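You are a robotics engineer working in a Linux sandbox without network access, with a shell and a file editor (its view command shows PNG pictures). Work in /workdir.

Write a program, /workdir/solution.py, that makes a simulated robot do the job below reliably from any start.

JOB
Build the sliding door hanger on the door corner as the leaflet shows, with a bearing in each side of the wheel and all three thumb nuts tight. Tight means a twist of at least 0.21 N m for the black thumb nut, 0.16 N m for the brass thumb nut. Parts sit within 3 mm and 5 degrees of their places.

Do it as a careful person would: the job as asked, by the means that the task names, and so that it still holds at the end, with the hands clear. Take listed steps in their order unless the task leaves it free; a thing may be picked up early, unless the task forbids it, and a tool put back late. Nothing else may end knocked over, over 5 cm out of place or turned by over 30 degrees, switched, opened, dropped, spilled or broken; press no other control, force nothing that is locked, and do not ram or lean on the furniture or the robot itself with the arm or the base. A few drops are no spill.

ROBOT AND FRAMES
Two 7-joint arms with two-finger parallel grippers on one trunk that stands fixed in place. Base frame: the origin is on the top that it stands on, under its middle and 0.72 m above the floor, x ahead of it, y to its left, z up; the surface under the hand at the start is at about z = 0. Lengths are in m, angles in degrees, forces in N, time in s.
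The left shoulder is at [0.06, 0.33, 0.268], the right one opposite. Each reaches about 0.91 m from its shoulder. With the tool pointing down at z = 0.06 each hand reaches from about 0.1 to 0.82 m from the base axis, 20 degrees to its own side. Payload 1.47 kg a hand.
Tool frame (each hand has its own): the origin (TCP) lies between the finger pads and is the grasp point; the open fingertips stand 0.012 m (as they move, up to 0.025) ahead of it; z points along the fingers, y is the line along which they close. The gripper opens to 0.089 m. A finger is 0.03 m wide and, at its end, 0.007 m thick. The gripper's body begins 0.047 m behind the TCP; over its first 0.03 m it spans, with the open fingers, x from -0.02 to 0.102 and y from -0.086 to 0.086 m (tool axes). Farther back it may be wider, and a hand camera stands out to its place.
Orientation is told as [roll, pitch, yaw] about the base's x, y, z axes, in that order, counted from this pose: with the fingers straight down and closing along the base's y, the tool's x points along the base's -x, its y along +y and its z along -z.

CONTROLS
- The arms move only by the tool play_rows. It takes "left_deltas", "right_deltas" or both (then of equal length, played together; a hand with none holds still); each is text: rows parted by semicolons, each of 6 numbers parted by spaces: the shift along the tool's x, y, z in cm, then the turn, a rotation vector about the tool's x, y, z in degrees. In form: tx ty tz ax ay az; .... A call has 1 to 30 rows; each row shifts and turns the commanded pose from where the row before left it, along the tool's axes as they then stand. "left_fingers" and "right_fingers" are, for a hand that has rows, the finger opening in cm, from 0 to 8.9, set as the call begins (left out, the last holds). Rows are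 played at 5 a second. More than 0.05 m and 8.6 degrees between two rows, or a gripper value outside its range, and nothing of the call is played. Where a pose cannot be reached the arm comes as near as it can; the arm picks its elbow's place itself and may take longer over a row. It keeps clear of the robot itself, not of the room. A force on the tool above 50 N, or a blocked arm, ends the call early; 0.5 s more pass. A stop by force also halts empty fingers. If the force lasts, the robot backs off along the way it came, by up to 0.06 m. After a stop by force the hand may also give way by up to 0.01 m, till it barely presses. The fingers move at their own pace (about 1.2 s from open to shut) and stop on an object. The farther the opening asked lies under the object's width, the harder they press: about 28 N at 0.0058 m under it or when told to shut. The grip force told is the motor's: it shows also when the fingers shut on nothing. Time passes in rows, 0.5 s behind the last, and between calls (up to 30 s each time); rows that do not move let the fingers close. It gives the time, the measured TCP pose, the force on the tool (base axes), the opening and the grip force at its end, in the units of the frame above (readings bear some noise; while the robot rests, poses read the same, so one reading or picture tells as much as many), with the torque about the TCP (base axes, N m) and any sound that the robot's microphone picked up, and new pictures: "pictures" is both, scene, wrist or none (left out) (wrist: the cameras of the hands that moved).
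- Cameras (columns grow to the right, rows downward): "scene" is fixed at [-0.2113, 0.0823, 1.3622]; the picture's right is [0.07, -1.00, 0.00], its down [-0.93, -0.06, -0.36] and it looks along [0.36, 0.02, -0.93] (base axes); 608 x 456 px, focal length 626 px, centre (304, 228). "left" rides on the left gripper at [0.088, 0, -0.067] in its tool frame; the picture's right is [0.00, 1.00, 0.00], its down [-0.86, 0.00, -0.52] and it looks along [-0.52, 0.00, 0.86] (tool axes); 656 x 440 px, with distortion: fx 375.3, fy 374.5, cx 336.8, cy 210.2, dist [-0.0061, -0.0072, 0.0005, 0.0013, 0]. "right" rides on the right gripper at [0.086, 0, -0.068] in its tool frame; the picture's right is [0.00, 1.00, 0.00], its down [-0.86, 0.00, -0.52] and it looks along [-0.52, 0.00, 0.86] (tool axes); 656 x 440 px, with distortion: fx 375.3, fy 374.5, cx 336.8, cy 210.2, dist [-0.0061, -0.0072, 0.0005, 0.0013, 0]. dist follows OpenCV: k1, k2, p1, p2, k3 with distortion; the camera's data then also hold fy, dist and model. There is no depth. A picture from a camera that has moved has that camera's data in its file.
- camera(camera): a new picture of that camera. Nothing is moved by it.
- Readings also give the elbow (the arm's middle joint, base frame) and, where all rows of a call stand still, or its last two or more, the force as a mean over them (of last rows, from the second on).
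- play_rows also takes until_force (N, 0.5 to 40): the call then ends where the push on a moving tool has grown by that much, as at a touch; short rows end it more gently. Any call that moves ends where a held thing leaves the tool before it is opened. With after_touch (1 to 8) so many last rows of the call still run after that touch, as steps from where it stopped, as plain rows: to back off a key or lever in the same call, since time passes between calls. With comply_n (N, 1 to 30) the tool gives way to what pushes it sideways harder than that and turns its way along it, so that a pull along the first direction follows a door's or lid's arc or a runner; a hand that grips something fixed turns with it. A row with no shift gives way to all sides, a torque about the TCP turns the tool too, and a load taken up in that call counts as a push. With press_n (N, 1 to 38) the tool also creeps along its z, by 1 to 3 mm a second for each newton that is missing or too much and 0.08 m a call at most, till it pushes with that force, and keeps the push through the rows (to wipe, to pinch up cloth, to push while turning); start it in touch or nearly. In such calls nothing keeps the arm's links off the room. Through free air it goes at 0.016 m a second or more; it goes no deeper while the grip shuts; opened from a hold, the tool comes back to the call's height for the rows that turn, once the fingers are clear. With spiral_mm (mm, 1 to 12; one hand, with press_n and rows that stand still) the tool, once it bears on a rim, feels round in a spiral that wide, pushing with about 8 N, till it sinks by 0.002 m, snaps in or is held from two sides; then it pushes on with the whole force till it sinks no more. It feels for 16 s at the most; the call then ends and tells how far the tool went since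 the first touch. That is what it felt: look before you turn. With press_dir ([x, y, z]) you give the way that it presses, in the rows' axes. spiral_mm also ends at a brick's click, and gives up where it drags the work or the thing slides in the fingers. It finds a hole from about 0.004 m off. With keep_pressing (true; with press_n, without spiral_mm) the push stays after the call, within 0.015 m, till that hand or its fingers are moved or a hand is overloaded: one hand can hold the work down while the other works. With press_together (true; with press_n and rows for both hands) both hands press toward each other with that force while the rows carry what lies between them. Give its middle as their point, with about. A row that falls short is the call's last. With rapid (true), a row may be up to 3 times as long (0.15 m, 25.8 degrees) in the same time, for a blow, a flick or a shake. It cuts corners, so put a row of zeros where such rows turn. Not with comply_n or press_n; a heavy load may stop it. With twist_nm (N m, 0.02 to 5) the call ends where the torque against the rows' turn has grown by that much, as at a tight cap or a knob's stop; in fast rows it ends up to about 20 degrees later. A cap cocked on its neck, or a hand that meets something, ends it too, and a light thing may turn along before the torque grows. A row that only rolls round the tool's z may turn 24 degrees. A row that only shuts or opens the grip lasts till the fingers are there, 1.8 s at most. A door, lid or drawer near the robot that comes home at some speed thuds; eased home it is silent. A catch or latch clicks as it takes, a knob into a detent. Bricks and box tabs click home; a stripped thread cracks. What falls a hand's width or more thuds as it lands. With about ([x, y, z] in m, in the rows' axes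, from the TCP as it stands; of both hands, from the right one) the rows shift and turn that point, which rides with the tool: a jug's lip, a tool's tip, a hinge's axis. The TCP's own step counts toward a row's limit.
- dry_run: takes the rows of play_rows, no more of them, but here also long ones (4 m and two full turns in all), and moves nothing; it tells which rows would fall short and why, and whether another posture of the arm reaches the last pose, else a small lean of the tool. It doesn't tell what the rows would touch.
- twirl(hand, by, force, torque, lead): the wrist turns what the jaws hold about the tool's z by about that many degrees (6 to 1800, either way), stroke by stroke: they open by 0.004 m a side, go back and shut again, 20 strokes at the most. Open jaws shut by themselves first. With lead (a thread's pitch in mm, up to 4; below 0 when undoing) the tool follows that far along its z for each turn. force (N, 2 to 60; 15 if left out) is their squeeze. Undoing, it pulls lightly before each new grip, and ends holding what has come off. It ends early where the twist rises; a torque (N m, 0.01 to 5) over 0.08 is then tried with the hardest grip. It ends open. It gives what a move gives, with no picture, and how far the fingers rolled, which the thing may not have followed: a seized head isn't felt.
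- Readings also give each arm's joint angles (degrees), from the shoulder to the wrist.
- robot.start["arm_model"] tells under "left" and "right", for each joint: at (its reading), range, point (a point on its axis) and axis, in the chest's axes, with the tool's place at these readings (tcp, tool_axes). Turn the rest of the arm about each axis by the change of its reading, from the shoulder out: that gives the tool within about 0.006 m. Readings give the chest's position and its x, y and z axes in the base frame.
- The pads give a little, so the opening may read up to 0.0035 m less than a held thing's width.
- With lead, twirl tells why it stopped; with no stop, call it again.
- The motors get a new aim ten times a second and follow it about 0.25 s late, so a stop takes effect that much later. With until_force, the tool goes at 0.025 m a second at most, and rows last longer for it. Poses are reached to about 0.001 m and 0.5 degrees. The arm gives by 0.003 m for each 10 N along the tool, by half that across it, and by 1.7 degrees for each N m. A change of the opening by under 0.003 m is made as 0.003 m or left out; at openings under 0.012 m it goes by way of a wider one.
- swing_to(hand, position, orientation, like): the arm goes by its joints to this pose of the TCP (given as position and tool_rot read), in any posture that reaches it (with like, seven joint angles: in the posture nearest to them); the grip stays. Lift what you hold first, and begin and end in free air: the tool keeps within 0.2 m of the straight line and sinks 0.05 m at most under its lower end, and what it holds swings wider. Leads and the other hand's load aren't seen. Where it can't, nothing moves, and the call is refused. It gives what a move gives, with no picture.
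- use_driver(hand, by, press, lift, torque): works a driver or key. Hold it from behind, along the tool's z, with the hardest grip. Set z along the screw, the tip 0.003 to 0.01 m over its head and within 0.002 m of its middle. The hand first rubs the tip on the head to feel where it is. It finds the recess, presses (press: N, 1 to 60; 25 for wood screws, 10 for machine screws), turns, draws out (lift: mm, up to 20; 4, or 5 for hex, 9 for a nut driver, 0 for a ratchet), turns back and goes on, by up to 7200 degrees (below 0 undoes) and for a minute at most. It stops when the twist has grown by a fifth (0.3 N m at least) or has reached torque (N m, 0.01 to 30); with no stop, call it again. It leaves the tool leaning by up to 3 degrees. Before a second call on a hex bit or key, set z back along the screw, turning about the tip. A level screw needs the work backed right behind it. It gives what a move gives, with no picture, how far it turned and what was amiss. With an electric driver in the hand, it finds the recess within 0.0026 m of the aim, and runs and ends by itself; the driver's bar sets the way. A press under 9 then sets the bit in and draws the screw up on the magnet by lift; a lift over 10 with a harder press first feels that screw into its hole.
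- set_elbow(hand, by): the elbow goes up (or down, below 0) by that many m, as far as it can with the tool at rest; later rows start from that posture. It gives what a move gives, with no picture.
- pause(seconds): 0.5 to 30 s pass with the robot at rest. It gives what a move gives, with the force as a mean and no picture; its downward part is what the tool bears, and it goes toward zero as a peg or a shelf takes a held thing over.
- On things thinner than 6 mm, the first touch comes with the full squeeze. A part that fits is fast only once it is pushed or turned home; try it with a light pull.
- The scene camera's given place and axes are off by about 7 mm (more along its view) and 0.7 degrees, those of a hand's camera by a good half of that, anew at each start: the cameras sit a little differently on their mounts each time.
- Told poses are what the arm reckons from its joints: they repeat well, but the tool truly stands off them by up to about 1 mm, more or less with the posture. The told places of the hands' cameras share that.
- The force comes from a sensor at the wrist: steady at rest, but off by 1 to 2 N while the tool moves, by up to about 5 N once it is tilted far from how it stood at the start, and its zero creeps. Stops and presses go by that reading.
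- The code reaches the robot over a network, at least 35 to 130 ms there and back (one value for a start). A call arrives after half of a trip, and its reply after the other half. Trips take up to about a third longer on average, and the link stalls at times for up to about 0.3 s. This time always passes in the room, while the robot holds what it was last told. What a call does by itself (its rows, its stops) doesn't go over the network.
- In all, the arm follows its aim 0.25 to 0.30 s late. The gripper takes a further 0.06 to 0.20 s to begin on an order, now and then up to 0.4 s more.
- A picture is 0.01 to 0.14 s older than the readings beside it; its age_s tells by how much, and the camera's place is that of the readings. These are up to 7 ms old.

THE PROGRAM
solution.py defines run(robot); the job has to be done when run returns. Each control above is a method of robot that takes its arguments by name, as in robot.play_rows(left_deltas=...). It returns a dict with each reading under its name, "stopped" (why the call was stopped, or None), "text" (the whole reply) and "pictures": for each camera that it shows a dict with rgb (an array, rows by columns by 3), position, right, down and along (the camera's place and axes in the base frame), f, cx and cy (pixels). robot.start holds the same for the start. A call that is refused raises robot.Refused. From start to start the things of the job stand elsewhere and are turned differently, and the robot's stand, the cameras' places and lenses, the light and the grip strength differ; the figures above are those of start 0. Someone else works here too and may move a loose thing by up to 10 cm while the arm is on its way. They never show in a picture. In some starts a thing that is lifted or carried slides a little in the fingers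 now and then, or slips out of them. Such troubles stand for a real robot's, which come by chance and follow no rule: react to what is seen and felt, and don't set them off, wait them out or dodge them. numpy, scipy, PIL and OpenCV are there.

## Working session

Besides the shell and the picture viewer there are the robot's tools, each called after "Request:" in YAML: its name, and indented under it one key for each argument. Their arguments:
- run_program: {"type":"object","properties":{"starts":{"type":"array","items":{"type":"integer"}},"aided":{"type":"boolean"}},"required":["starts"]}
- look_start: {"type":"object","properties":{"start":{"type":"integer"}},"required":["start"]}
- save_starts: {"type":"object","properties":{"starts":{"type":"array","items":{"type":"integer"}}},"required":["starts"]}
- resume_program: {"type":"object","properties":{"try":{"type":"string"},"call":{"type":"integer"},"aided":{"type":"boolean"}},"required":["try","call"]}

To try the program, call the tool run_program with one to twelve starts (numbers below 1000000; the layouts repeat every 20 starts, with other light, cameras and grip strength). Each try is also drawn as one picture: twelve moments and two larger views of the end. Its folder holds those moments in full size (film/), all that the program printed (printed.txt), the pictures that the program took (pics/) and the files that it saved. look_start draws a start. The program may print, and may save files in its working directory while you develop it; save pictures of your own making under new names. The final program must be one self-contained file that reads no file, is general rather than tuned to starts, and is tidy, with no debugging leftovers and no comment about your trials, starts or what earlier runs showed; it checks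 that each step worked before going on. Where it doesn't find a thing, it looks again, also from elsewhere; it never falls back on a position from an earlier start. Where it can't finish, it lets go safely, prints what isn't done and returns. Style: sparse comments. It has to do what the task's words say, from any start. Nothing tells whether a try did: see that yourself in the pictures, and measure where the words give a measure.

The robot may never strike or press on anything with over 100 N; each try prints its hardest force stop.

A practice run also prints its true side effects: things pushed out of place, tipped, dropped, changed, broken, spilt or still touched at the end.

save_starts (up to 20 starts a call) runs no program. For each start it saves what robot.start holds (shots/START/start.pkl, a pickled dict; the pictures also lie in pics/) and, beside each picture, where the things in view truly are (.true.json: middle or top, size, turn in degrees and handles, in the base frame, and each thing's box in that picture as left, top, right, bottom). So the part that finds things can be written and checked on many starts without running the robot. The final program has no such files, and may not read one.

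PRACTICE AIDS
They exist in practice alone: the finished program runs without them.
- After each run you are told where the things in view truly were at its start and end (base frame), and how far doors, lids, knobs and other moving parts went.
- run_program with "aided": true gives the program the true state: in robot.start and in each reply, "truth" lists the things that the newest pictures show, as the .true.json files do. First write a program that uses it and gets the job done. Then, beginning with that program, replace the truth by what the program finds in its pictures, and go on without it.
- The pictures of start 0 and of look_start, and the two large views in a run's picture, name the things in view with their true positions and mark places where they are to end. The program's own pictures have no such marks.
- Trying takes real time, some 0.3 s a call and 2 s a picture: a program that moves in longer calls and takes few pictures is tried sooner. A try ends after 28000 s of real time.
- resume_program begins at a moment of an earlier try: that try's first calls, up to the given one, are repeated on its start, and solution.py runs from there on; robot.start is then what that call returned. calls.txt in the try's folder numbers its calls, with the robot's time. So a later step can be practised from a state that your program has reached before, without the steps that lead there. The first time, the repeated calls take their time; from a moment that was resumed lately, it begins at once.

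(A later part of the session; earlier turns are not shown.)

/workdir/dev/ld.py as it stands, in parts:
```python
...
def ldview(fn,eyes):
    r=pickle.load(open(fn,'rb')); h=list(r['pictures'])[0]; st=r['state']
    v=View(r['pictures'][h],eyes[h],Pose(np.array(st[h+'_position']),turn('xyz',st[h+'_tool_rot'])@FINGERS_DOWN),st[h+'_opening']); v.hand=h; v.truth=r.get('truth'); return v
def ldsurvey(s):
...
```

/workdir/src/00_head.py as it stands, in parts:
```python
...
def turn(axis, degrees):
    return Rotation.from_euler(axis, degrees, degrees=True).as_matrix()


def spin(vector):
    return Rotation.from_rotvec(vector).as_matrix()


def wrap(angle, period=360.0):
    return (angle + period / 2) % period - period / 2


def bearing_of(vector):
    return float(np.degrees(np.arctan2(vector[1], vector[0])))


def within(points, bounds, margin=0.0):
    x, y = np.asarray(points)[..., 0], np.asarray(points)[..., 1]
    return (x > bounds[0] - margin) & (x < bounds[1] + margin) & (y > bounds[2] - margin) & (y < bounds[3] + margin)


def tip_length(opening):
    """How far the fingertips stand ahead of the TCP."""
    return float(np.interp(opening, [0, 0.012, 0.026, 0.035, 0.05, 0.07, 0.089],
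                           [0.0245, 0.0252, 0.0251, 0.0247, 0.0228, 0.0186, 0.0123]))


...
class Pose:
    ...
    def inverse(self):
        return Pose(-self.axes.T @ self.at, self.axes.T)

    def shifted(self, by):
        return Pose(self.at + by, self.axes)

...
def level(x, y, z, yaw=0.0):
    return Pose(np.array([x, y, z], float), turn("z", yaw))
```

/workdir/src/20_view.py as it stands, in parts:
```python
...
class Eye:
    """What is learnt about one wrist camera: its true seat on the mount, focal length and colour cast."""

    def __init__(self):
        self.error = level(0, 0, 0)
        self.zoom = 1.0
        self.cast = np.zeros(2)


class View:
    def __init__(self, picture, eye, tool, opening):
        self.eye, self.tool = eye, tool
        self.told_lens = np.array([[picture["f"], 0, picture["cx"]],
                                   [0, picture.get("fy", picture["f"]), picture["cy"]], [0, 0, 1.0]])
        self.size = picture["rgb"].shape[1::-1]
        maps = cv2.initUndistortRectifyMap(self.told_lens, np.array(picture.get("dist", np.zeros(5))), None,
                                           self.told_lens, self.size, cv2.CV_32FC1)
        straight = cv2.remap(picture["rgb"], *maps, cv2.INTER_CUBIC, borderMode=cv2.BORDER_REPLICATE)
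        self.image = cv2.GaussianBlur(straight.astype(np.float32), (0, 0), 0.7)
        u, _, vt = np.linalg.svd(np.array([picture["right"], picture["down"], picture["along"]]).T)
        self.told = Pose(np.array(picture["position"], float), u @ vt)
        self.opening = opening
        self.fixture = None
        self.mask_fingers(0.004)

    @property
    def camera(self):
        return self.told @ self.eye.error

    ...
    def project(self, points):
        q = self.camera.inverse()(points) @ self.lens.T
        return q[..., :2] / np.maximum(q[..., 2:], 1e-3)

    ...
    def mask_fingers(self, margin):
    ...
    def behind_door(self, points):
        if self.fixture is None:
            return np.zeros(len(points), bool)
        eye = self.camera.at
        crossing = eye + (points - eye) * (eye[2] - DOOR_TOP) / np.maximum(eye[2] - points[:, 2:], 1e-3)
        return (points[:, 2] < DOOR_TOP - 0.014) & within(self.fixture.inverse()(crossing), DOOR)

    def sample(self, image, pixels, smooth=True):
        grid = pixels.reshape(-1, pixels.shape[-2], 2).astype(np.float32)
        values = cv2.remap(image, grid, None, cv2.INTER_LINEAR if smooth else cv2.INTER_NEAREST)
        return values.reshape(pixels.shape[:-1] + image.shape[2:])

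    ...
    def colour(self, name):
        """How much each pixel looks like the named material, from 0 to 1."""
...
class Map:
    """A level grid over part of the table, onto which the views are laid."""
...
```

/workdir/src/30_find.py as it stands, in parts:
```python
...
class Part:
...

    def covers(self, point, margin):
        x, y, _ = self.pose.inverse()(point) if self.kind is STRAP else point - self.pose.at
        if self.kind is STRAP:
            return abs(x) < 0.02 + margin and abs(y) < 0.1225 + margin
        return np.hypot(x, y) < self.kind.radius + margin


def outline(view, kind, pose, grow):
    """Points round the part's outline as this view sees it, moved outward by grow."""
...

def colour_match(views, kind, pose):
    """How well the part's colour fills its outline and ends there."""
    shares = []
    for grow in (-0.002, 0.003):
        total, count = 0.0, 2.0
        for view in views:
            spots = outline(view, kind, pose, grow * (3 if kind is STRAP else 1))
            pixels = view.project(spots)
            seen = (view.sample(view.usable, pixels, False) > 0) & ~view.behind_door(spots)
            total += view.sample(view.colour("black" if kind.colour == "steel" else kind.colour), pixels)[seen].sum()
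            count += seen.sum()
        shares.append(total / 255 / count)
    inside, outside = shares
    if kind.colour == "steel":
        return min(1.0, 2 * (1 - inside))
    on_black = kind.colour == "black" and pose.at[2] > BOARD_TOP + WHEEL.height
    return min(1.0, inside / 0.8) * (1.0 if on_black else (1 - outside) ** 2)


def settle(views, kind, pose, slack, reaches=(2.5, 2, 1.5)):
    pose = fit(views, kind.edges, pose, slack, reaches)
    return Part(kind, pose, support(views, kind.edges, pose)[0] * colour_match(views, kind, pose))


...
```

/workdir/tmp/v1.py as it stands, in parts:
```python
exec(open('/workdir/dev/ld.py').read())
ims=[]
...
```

View /workdir/tmp/a.png

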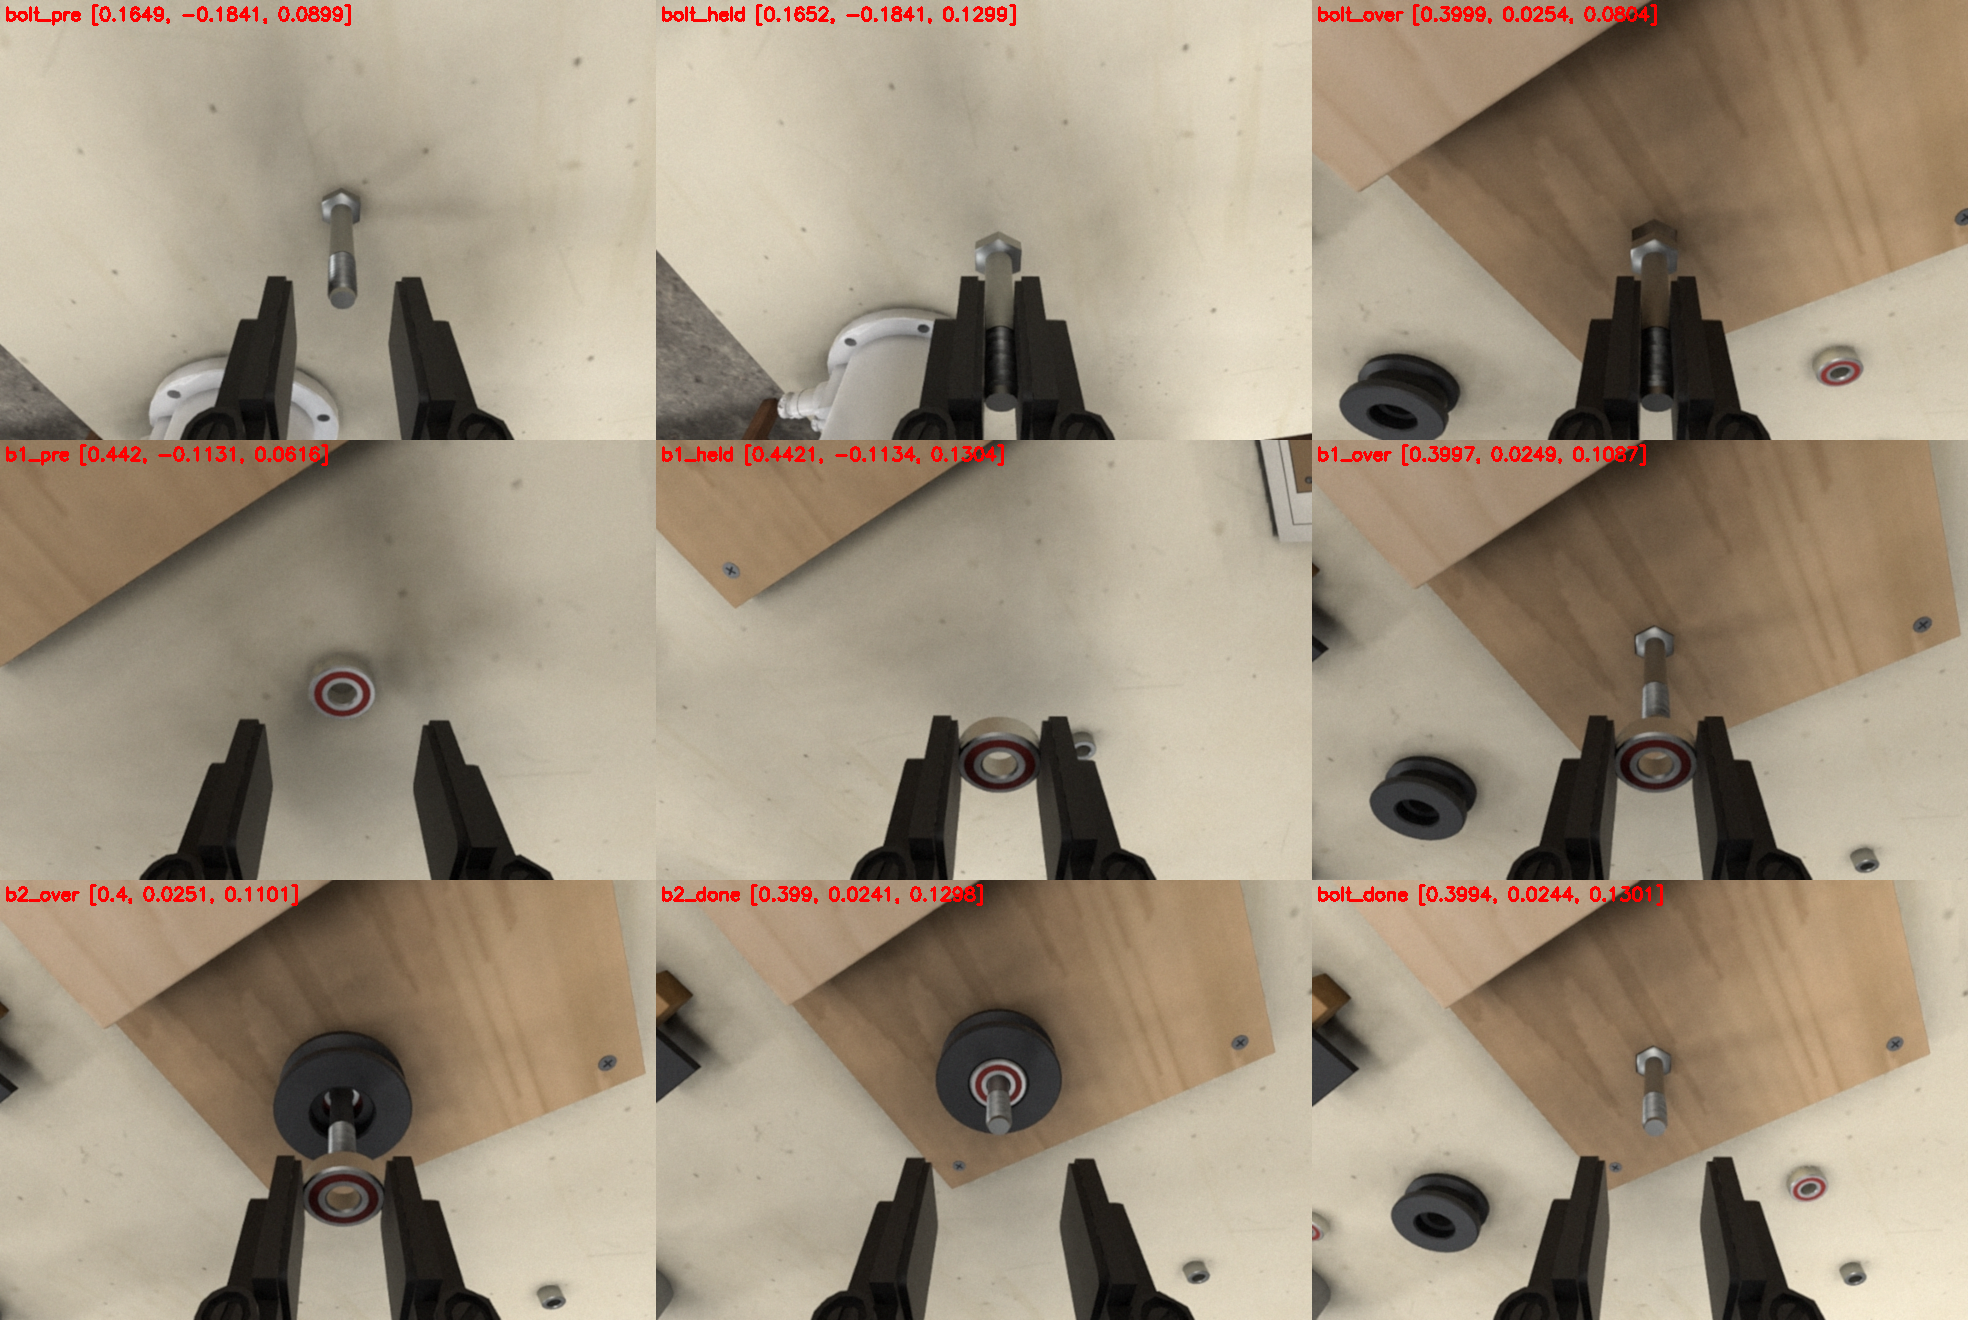

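```bash
cd /workdir && python - <<'E'
import re
p='src/20_view.py'; s=open(p).read()
s=s.replace('''    """What is learnt about one wrist camera: its true seat on the mount, focal length and colour cast."""

    def __init__(self):
        self.error = level(0, 0, 0)
''','''    """What is learnt about one wrist camera: its told place on the tool, the error of that, zoom and colour cast."""

    def __init__(self, mount):
        self.mount = mount
        self.error = level(0, 0, 0)
''')
s=s.replace('''class View:
    def __init__(self, picture, eye, tool, opening):
        self.eye, self.tool = eye, tool
''','''def told_place(picture):
    u, _, vt = np.linalg.svd(np.array([picture["right"], picture["down"], picture["along"]]).T)
    return Pose(np.array(picture["position"], float), u @ vt)


class View:
    def __init__(self, picture, eye, opening, fixture=None):
        self.eye, self.opening, self.fixture, self.told = eye, opening, fixture, told_place(picture)
''')
s=s.replace('''        u, _, vt = np.linalg.svd(np.array([picture["right"], picture["down"], picture["along"]]).T)
        self.told = Pose(np.array(picture["position"], float), u @ vt)
        self.opening = opening
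        self.fixture = None
        self.mask_fingers(0.004)

''','''        self.mask_fingers(0.004 if fixture is None else 0.001)

    @property
    def tool(self):
        return self.told @ self.eye.mount.inverse()

''')
open(p,'w').write(s)

p='src/30_find.py'; s=open(p).read()
old=s[s.index('def colour_match'):s.index('def settle')]
new='''def colour_share(views, colour, kind, pose, grow):
    total, count = 0.0, 2.0
    for view in views:
        spots = outline(view, kind, pose, grow)
        pixels = view.project(spots)
        seen = (view.sample(view.usable, pixels, False) > 0) & ~view.behind_door(spots)
        total += view.sample(view.colour(colour), pixels)[seen].sum()
        count += seen.sum()
    return total / 255 / count


def colour_match(views, kind, pose):
    """How well the part's colour fills its outline and ends there."""
    if kind.colour == "steel":
        return (min(1.0, 2 * (1 - colour_share(views, "black", kind, pose, -0.002)))
                * (1 - colour_share(views, "red", kind, pose, -0.001)) ** 2)
    inside = min(1.0, colour_share(views, kind.colour, kind, pose, -0.006 if kind is STRAP else -0.002) / 0.8)
    if kind is STRAP or (kind.colour == "black" and pose.at[2] > BOARD_TOP + WHEEL.height):
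        return inside
    return inside * (1 - colour_share(views, kind.colour, kind, pose, 0.003)) ** 2


'''
s=s.replace(old,new)
s=s.replace('''        x, y, _ = self.pose.inverse()(point) if self.kind is STRAP else point - self.pose.at
        if self.kind is STRAP:
            return abs(x) < 0.02 + margin and abs(y) < 0.1225 + margin
        return np.hypot(x, y) < self.kind.radius + margin
''','''        if self.kind is STRAP:
            return within(self.pose.inverse()(points), (-0.02, 0.02, -0.1225, 0.1225), margin)
        radius = 0.01 + 0.025 * (self.pose.tilt > 20) if self.kind is BOLT else self.kind.radius
        return np.linalg.norm((points - self.pose.at)[..., :2], axis=-1) < radius + margin
''').replace("def covers(self, point, margin)","def covers(self, points, margin)")
open(p,'w').write(s)

p='dev/ld.py'; s=open(p).read()
s=s.replace("""    v=View(r['pictures'][h],eyes[h],Pose(np.array(st[h+'_position']),turn('xyz',st[h+'_tool_rot'])@FINGERS_DOWN),st[h+'_opening']);""",
"""    if eyes[h].mount is None: eyes[h].mount=Pose(np.array(st[h+'_position']),turn('xyz',st[h+'_tool_rot'])@FINGERS_DOWN).inverse()@told_place(r['pictures'][h])
    v=View(r['pictures'][h],eyes[h],st[h+'_opening']);""").replace("Eye()","Eye(None)")
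open(p,'w').write(s)
E
cat > src/40_arm.py <<'E'
# ---- The arms


class Setback(Exception):
    """Something went wrong that another try may mend."""


def hand_pose(at, yaw, lean=0.0):
    return Pose(np.array(at, float), turn("yz", (lean, yaw)) @ FINGERS_DOWN)


class Arm:
    def __init__(self, robot, side, readings):
        self.robot, self.side, self.readings = robot, side, readings
        self.sign = 1 if side == "left" else -1
        self.bias = np.zeros(3)
        self.fixture = None
        self.sightings = []
        picture = robot.camera(camera=side)["pictures"][side]
        self.eye = Eye(self.pose.inverse() @ told_place(picture))

    def read(self, name):
        return np.array(self.readings[f"{self.side}_{name}"])

    @property
    def pose(self):
        return Pose(self.read("position") + self.bias, turn("xyz", self.read("tool_rot")) @ FINGERS_DOWN)

    @property
    def opening(self):
        return float(self.read("opening"))

    def holds(self, kind):
        return self.read("finger_force") > 8 and -0.0045 < self.opening - 2 * kind.radius < 0.0025

    def look(self):
        picture = self.robot.camera(camera=self.side)["pictures"][self.side]
        view = View(picture, self.eye, self.opening, self.fixture)
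        DEV.picture(self, view, picture)  #D
        self.sightings.append((self.pose.shifted(-self.bias), view.told))
        return view

    def learn_mount(self):
        """Tell the constant offset of the position reading from the camera's place on the tool."""
        terms = np.vstack([np.c_[tool.axes, np.eye(3)[:, :2]] for tool, _ in self.sightings])
        offsets = np.concatenate([camera.at - tool.at for tool, camera in self.sightings])
        solution = np.linalg.lstsq(terms, offsets, rcond=None)[0]
        axes = Rotation.from_matrix([tool.axes.T @ camera.axes for tool, camera in self.sightings]).mean()
        self.eye.mount, self.bias = Pose(solution[:3], axes.as_matrix()), np.r_[solution[3:], 0]

    def command(self, control, **arguments):
        """Run a control and tell why it stopped early, if it did."""
        try:
            reply = getattr(self.robot, control)(**arguments)
        except self.robot.Refused as refusal:
            raise Setback(f"{control} was refused: {refusal}") from refusal
        self.readings.update(reply)
        DEV.command(self, control, arguments, reply)  #D
        return reply["stopped"]

    def rows(self, poses):
        steps = [before.inverse() @ after for before, after in zip([self.pose] + poses, poses)]
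        rows = [np.r_[100 * step.at, Rotation.from_matrix(step.axes).as_rotvec(degrees=True)] for step in steps]
        return {f"{self.side}_deltas": ";".join(" ".join(f"{value:.4f}" for value in row) for row in rows)}

    def play(self, poses, opening=None, **options):
        if opening is not None:
            options[f"{self.side}_fingers"] = 100 * float(np.clip(opening, 0, 0.089))
        for first in range(0, len(poses), 30):
            stopped = self.command("play_rows", **self.rows(poses[first:first + 30]), **options)
            if stopped:
                return stopped
        return None

    def set_fingers(self, opening):
        return self.play([self.pose] * 2, opening)

    def polar(self, pose):
        """Reach, azimuth and height about the shoulder; roll, lean and the wrist's turn from that azimuth."""
        offset = pose.at - SHOULDER[self.side]
        roll, lean, yaw = Rotation.from_matrix(pose.axes @ FINGERS_DOWN).as_euler("xyz", degrees=True)
        azimuth = bearing_of(offset)
        return np.array([np.hypot(*offset[:2]), azimuth, pose.at[2], roll, lean, (yaw - azimuth) % 360])

    def from_polar(self, reach, azimuth, z, roll, lean, wrist):
        return Pose(SHOULDER[self.side] * [1, 1, 0] + turn("z", azimuth) @ [reach, 0, z],
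                    turn("xyz", (roll, lean, wrist + azimuth)) @ FINGERS_DOWN)

    def arc(self, start, end):
        """Poses that swing round the shoulder and keep the wrist within its range."""
        a, b = self.polar(start), self.polar(end)
        change = b - a
        length = np.linalg.norm([change[0], np.radians(change[1]) * max(a[0], b[0]), change[2]])
        angle = abs(change[1] + change[5]) + np.hypot(change[3], change[4])
        count = int(max(length / 0.04, angle / 7.5)) + 1
        return [self.from_polar(*(a + change * (k + 1) / count)) for k in range(count)]

    @staticmethod
    def line(start, end, step=0.03, angle_step=7.5):
        rotation = Rotation.from_matrix(end.axes @ start.axes.T).as_rotvec()
        shift = end.at - start.at
        count = int(max(np.linalg.norm(shift) / step, np.degrees(np.linalg.norm(rotation)) / angle_step)) + 1
        return [Pose(start.at + shift * k / count, spin(rotation * k / count) @ start.axes)
                for k in range(1, count + 1)]

    def may_reach(self, pose):
        to_shoulder = SHOULDER[self.side] - pose([0, 0, -0.247])
        sideways = to_shoulder - pose.axes[:, 2] * (to_shoulder @ pose.axes[:, 2])
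        distance = np.linalg.norm(to_shoulder - 0.076 * sideways / np.linalg.norm(sideways))
        return 0.145 < distance < 0.63 and 25 < self.polar(pose)[5] < 335

    def reaches(self, poses):
        """Whether a dry run along these poses keeps up with all of them."""
        stride = len(poses) // 29 + 1
        try:
            reply = self.robot.dry_run(**self.rows(poses[::-stride][::-1]))
        except self.robot.Refused:
            return False
        DEV.log("dry", self.side, poses[-1].at, self.polar(poses[-1])[3:], reply["text"][:150])  #D
        return "would fall short" not in reply["text"]

    def follow(self, poses, opening=None):
        stopped = self.play(poses + poses[-1:], opening)
        if stopped:
            raise Setback(stopped)
        if np.linalg.norm(self.pose.at - poses[-1].at) > 0.008:
            raise Setback(f"the {self.side} hand fell short of its aim")

    def move(self, target, step=0.03):
        self.follow(self.line(self.pose, target, step))

    def rise(self, height):
        if self.pose.at[2] < height - 0.002:
            self.move(self.pose.shifted(UP * (height - self.pose.at[2])))

    def home_in(self, target, lever=0.02):
        """Move, then trim until a point this far from the TCP is on its mark."""
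        for _ in range(5):
            self.move(target, 0.01)
            miss = target.inverse() @ self.pose
            turned = Rotation.from_matrix(miss.axes).magnitude()
            if np.linalg.norm(miss.at * [1, 1, 0.4]) + lever * turned < 0.0003 + 0.0015 * lever:
                return

    def feel(self, target, force, step=0.001):
        """Move gently until something pushes back; tells whether it did."""
        stopped = self.play(self.line(self.pose, target, step), until_force=force)
        if stopped and "left the tool" in stopped:
            raise Setback(stopped)
        return bool(stopped)

    def roll_to(self, wrist):
        here = self.polar(self.pose)
        turns = np.linspace(here[5], wrist, int(abs(wrist - here[5]) / 22) + 2)[1:]
        self.follow([self.from_polar(*here[:5], turned) for turned in turns])

    def swing(self, target):
        """Go by the joints into the plain elbow-up posture."""
        _, azimuth, _, roll, lean, wrist = self.polar(target)
        stopped = self.command("swing_to", hand=self.side, position=list(target.at),
                               orientation=[roll, lean, wrap(wrist + azimuth)],
                               like=[-self.sign * azimuth, 5, 0, 120, 0, 55, self.sign * (wrist - 180)])
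        if stopped:
            raise Setback(stopped)

    @property
    def parking(self):
        return self.from_polar(0.40, self.sign * 35, 0.25, 0, 0, 180)


E
cat > src/45_plan.py <<'E'
# ---- Keeping clear of things

MARGINS = (0.001, 0.002, 0.004, 0.008, 0.016)


def hand_points(opening, width):
    """Points on the underside of the hand, with the space that the fingers sweep as they close to width."""
    def sheet(xs, ys, z):
        return [(x, side * y, z) for x in xs for y in ys for side in (-1, 1)]
    across, tip = np.linspace(-0.015, 0.015, 9), tip_length(width)
    return np.array(sheet(across, np.linspace(width / 2, opening / 2 + 0.007, 5), tip)
                    + sheet(across, [opening / 2 + 0.014], tip - 0.02)
                    + sheet(across, [opening / 2 + 0.024], tip - 0.045)
                    + sheet(np.linspace(-0.022, 0.022, 6), np.linspace(0, 0.086, 11), -0.04)
                    + sheet(np.linspace(0.03, 0.104, 10), np.linspace(0, 0.05, 7), -0.04)
                    + sheet([-0.045, 0.115], np.linspace(0, 0.05, 4), -0.075) + sheet([-0.055, 0.07], [0, 0.05], -0.2))


class Terrain:
    """A height map of all that stands on the table."""

    def __init__(self, fixture, leaflet, wood, parts):
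        self.map = Map()
        self.spots = spots = np.dstack([self.map.xy, np.zeros_like(wood)])
        local = fixture.inverse()(spots)
        layers = [TRAY_TOP * wood, BOARD_TOP * within(local, BOARD), DOOR_TOP * within(local, DOOR)]
        layers += [(POST_TOP + 0.001) * (np.hypot(local[..., 0], local[..., 1] - y) < 0.006) for y in POSTS]
        layers += [(2 * part.pose.at[2] - part.floor) * part.covers(spots, 0.0) for part in parts]
        if leaflet is not None:
            local = leaflet.inverse()(spots)
            slope = np.clip((local[..., 0] + 0.006) / np.tan(np.radians(LEAFLET_LEAN)), 0, LEAFLET_TOP + 0.005)
            layers.append(slope * within(local, (0, LEAFLET_DEPTH, -LEAFLET_HALF, LEAFLET_HALF), 0.006))
        layers += [0.05 * (np.linalg.norm(self.map.xy - at[:2], axis=2) < 0.066)
                   for at in (*SHOULDER.values(), np.zeros(3))]
        self.heights = np.max(layers, axis=0).astype(np.float32)
        self.grown = {}

    def headroom(self, points, margin):
        """How far the points stay above whatever lies within margin of them."""
        if margin not in self.grown:
            size = 2 * int(margin / self.map.cell) + 1
            self.grown[margin] = cv2.dilate(self.heights, cv2.getStructuringElement(cv2.MORPH_ELLIPSE, (size, size)))
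        cells = np.round((points[:, :2] - self.map.corner) / self.map.cell).astype(int)
        cells = np.clip(cells, 0, np.array(self.heights.shape) - 1)
        return np.min(points[:, 2] - self.grown[margin][cells[:, 0], cells[:, 1]])

    def leeway(self, points):
        """The widest margin that the points keep from everything, 0 if they touch something."""
        return max([0.0] + [margin for margin in MARGINS if self.headroom(points, margin) > -0.0001])

    def free_spots(self, clearance):
        """Places on the bare table in front of the robot, the roomiest first."""
        room = cv2.distanceTransform((self.heights == 0).astype(np.uint8), cv2.DIST_L2, 5)[::10, ::10] * self.map.cell
        spots = self.spots[::10, ::10]
        usable = within(spots, (0.17, 0.50, -0.44, 0.44)) & (room > clearance)
        return spots[usable][np.argsort(-room[usable])]


def grasp_pose(part, yaw, lean, bite):
    """The tool's pose with its lowest fingertip corner bite above the part's lowest point."""
    kind, axes = part.kind, hand_pose((0, 0, 0), yaw, lean).axes
    aim = part.pose([0, 0, 0.015 if kind is BOLT and part.pose.tilt < 20 else 0])
    if kind is not BOLT:
        aim = aim - np.clip(-0.03 * axes[2, 0], -0.009, 0.009) * axes[:, 0]
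    corner = aim[2] + tip_length(2 * kind.radius) * axes[2, 2] - 0.015 * abs(axes[2, 0])
    return Pose(aim + axes[:, 2] * (part.floor + bite - corner) / axes[2, 2], axes)


def grasp_turns(part):
    """Pairs of yaw and lean at which the fingers close squarely on the part."""
    if part.kind is STRAP:
        return [(part.pose.yaw + side, 0) for side in (90, 270)]
    if part.pose.tilt < 8:
        return [(yaw, lean) for yaw in range(0, 360, 10) for lean in (0, -8, -15, -20, -25, -30, -34)]
    heading = bearing_of(part.pose.axes[:, 2])
    return [(heading + side, lean) for side in (0, 180) for lean in range(-30, 61, 5)]


E
```

```text
(no output)
```

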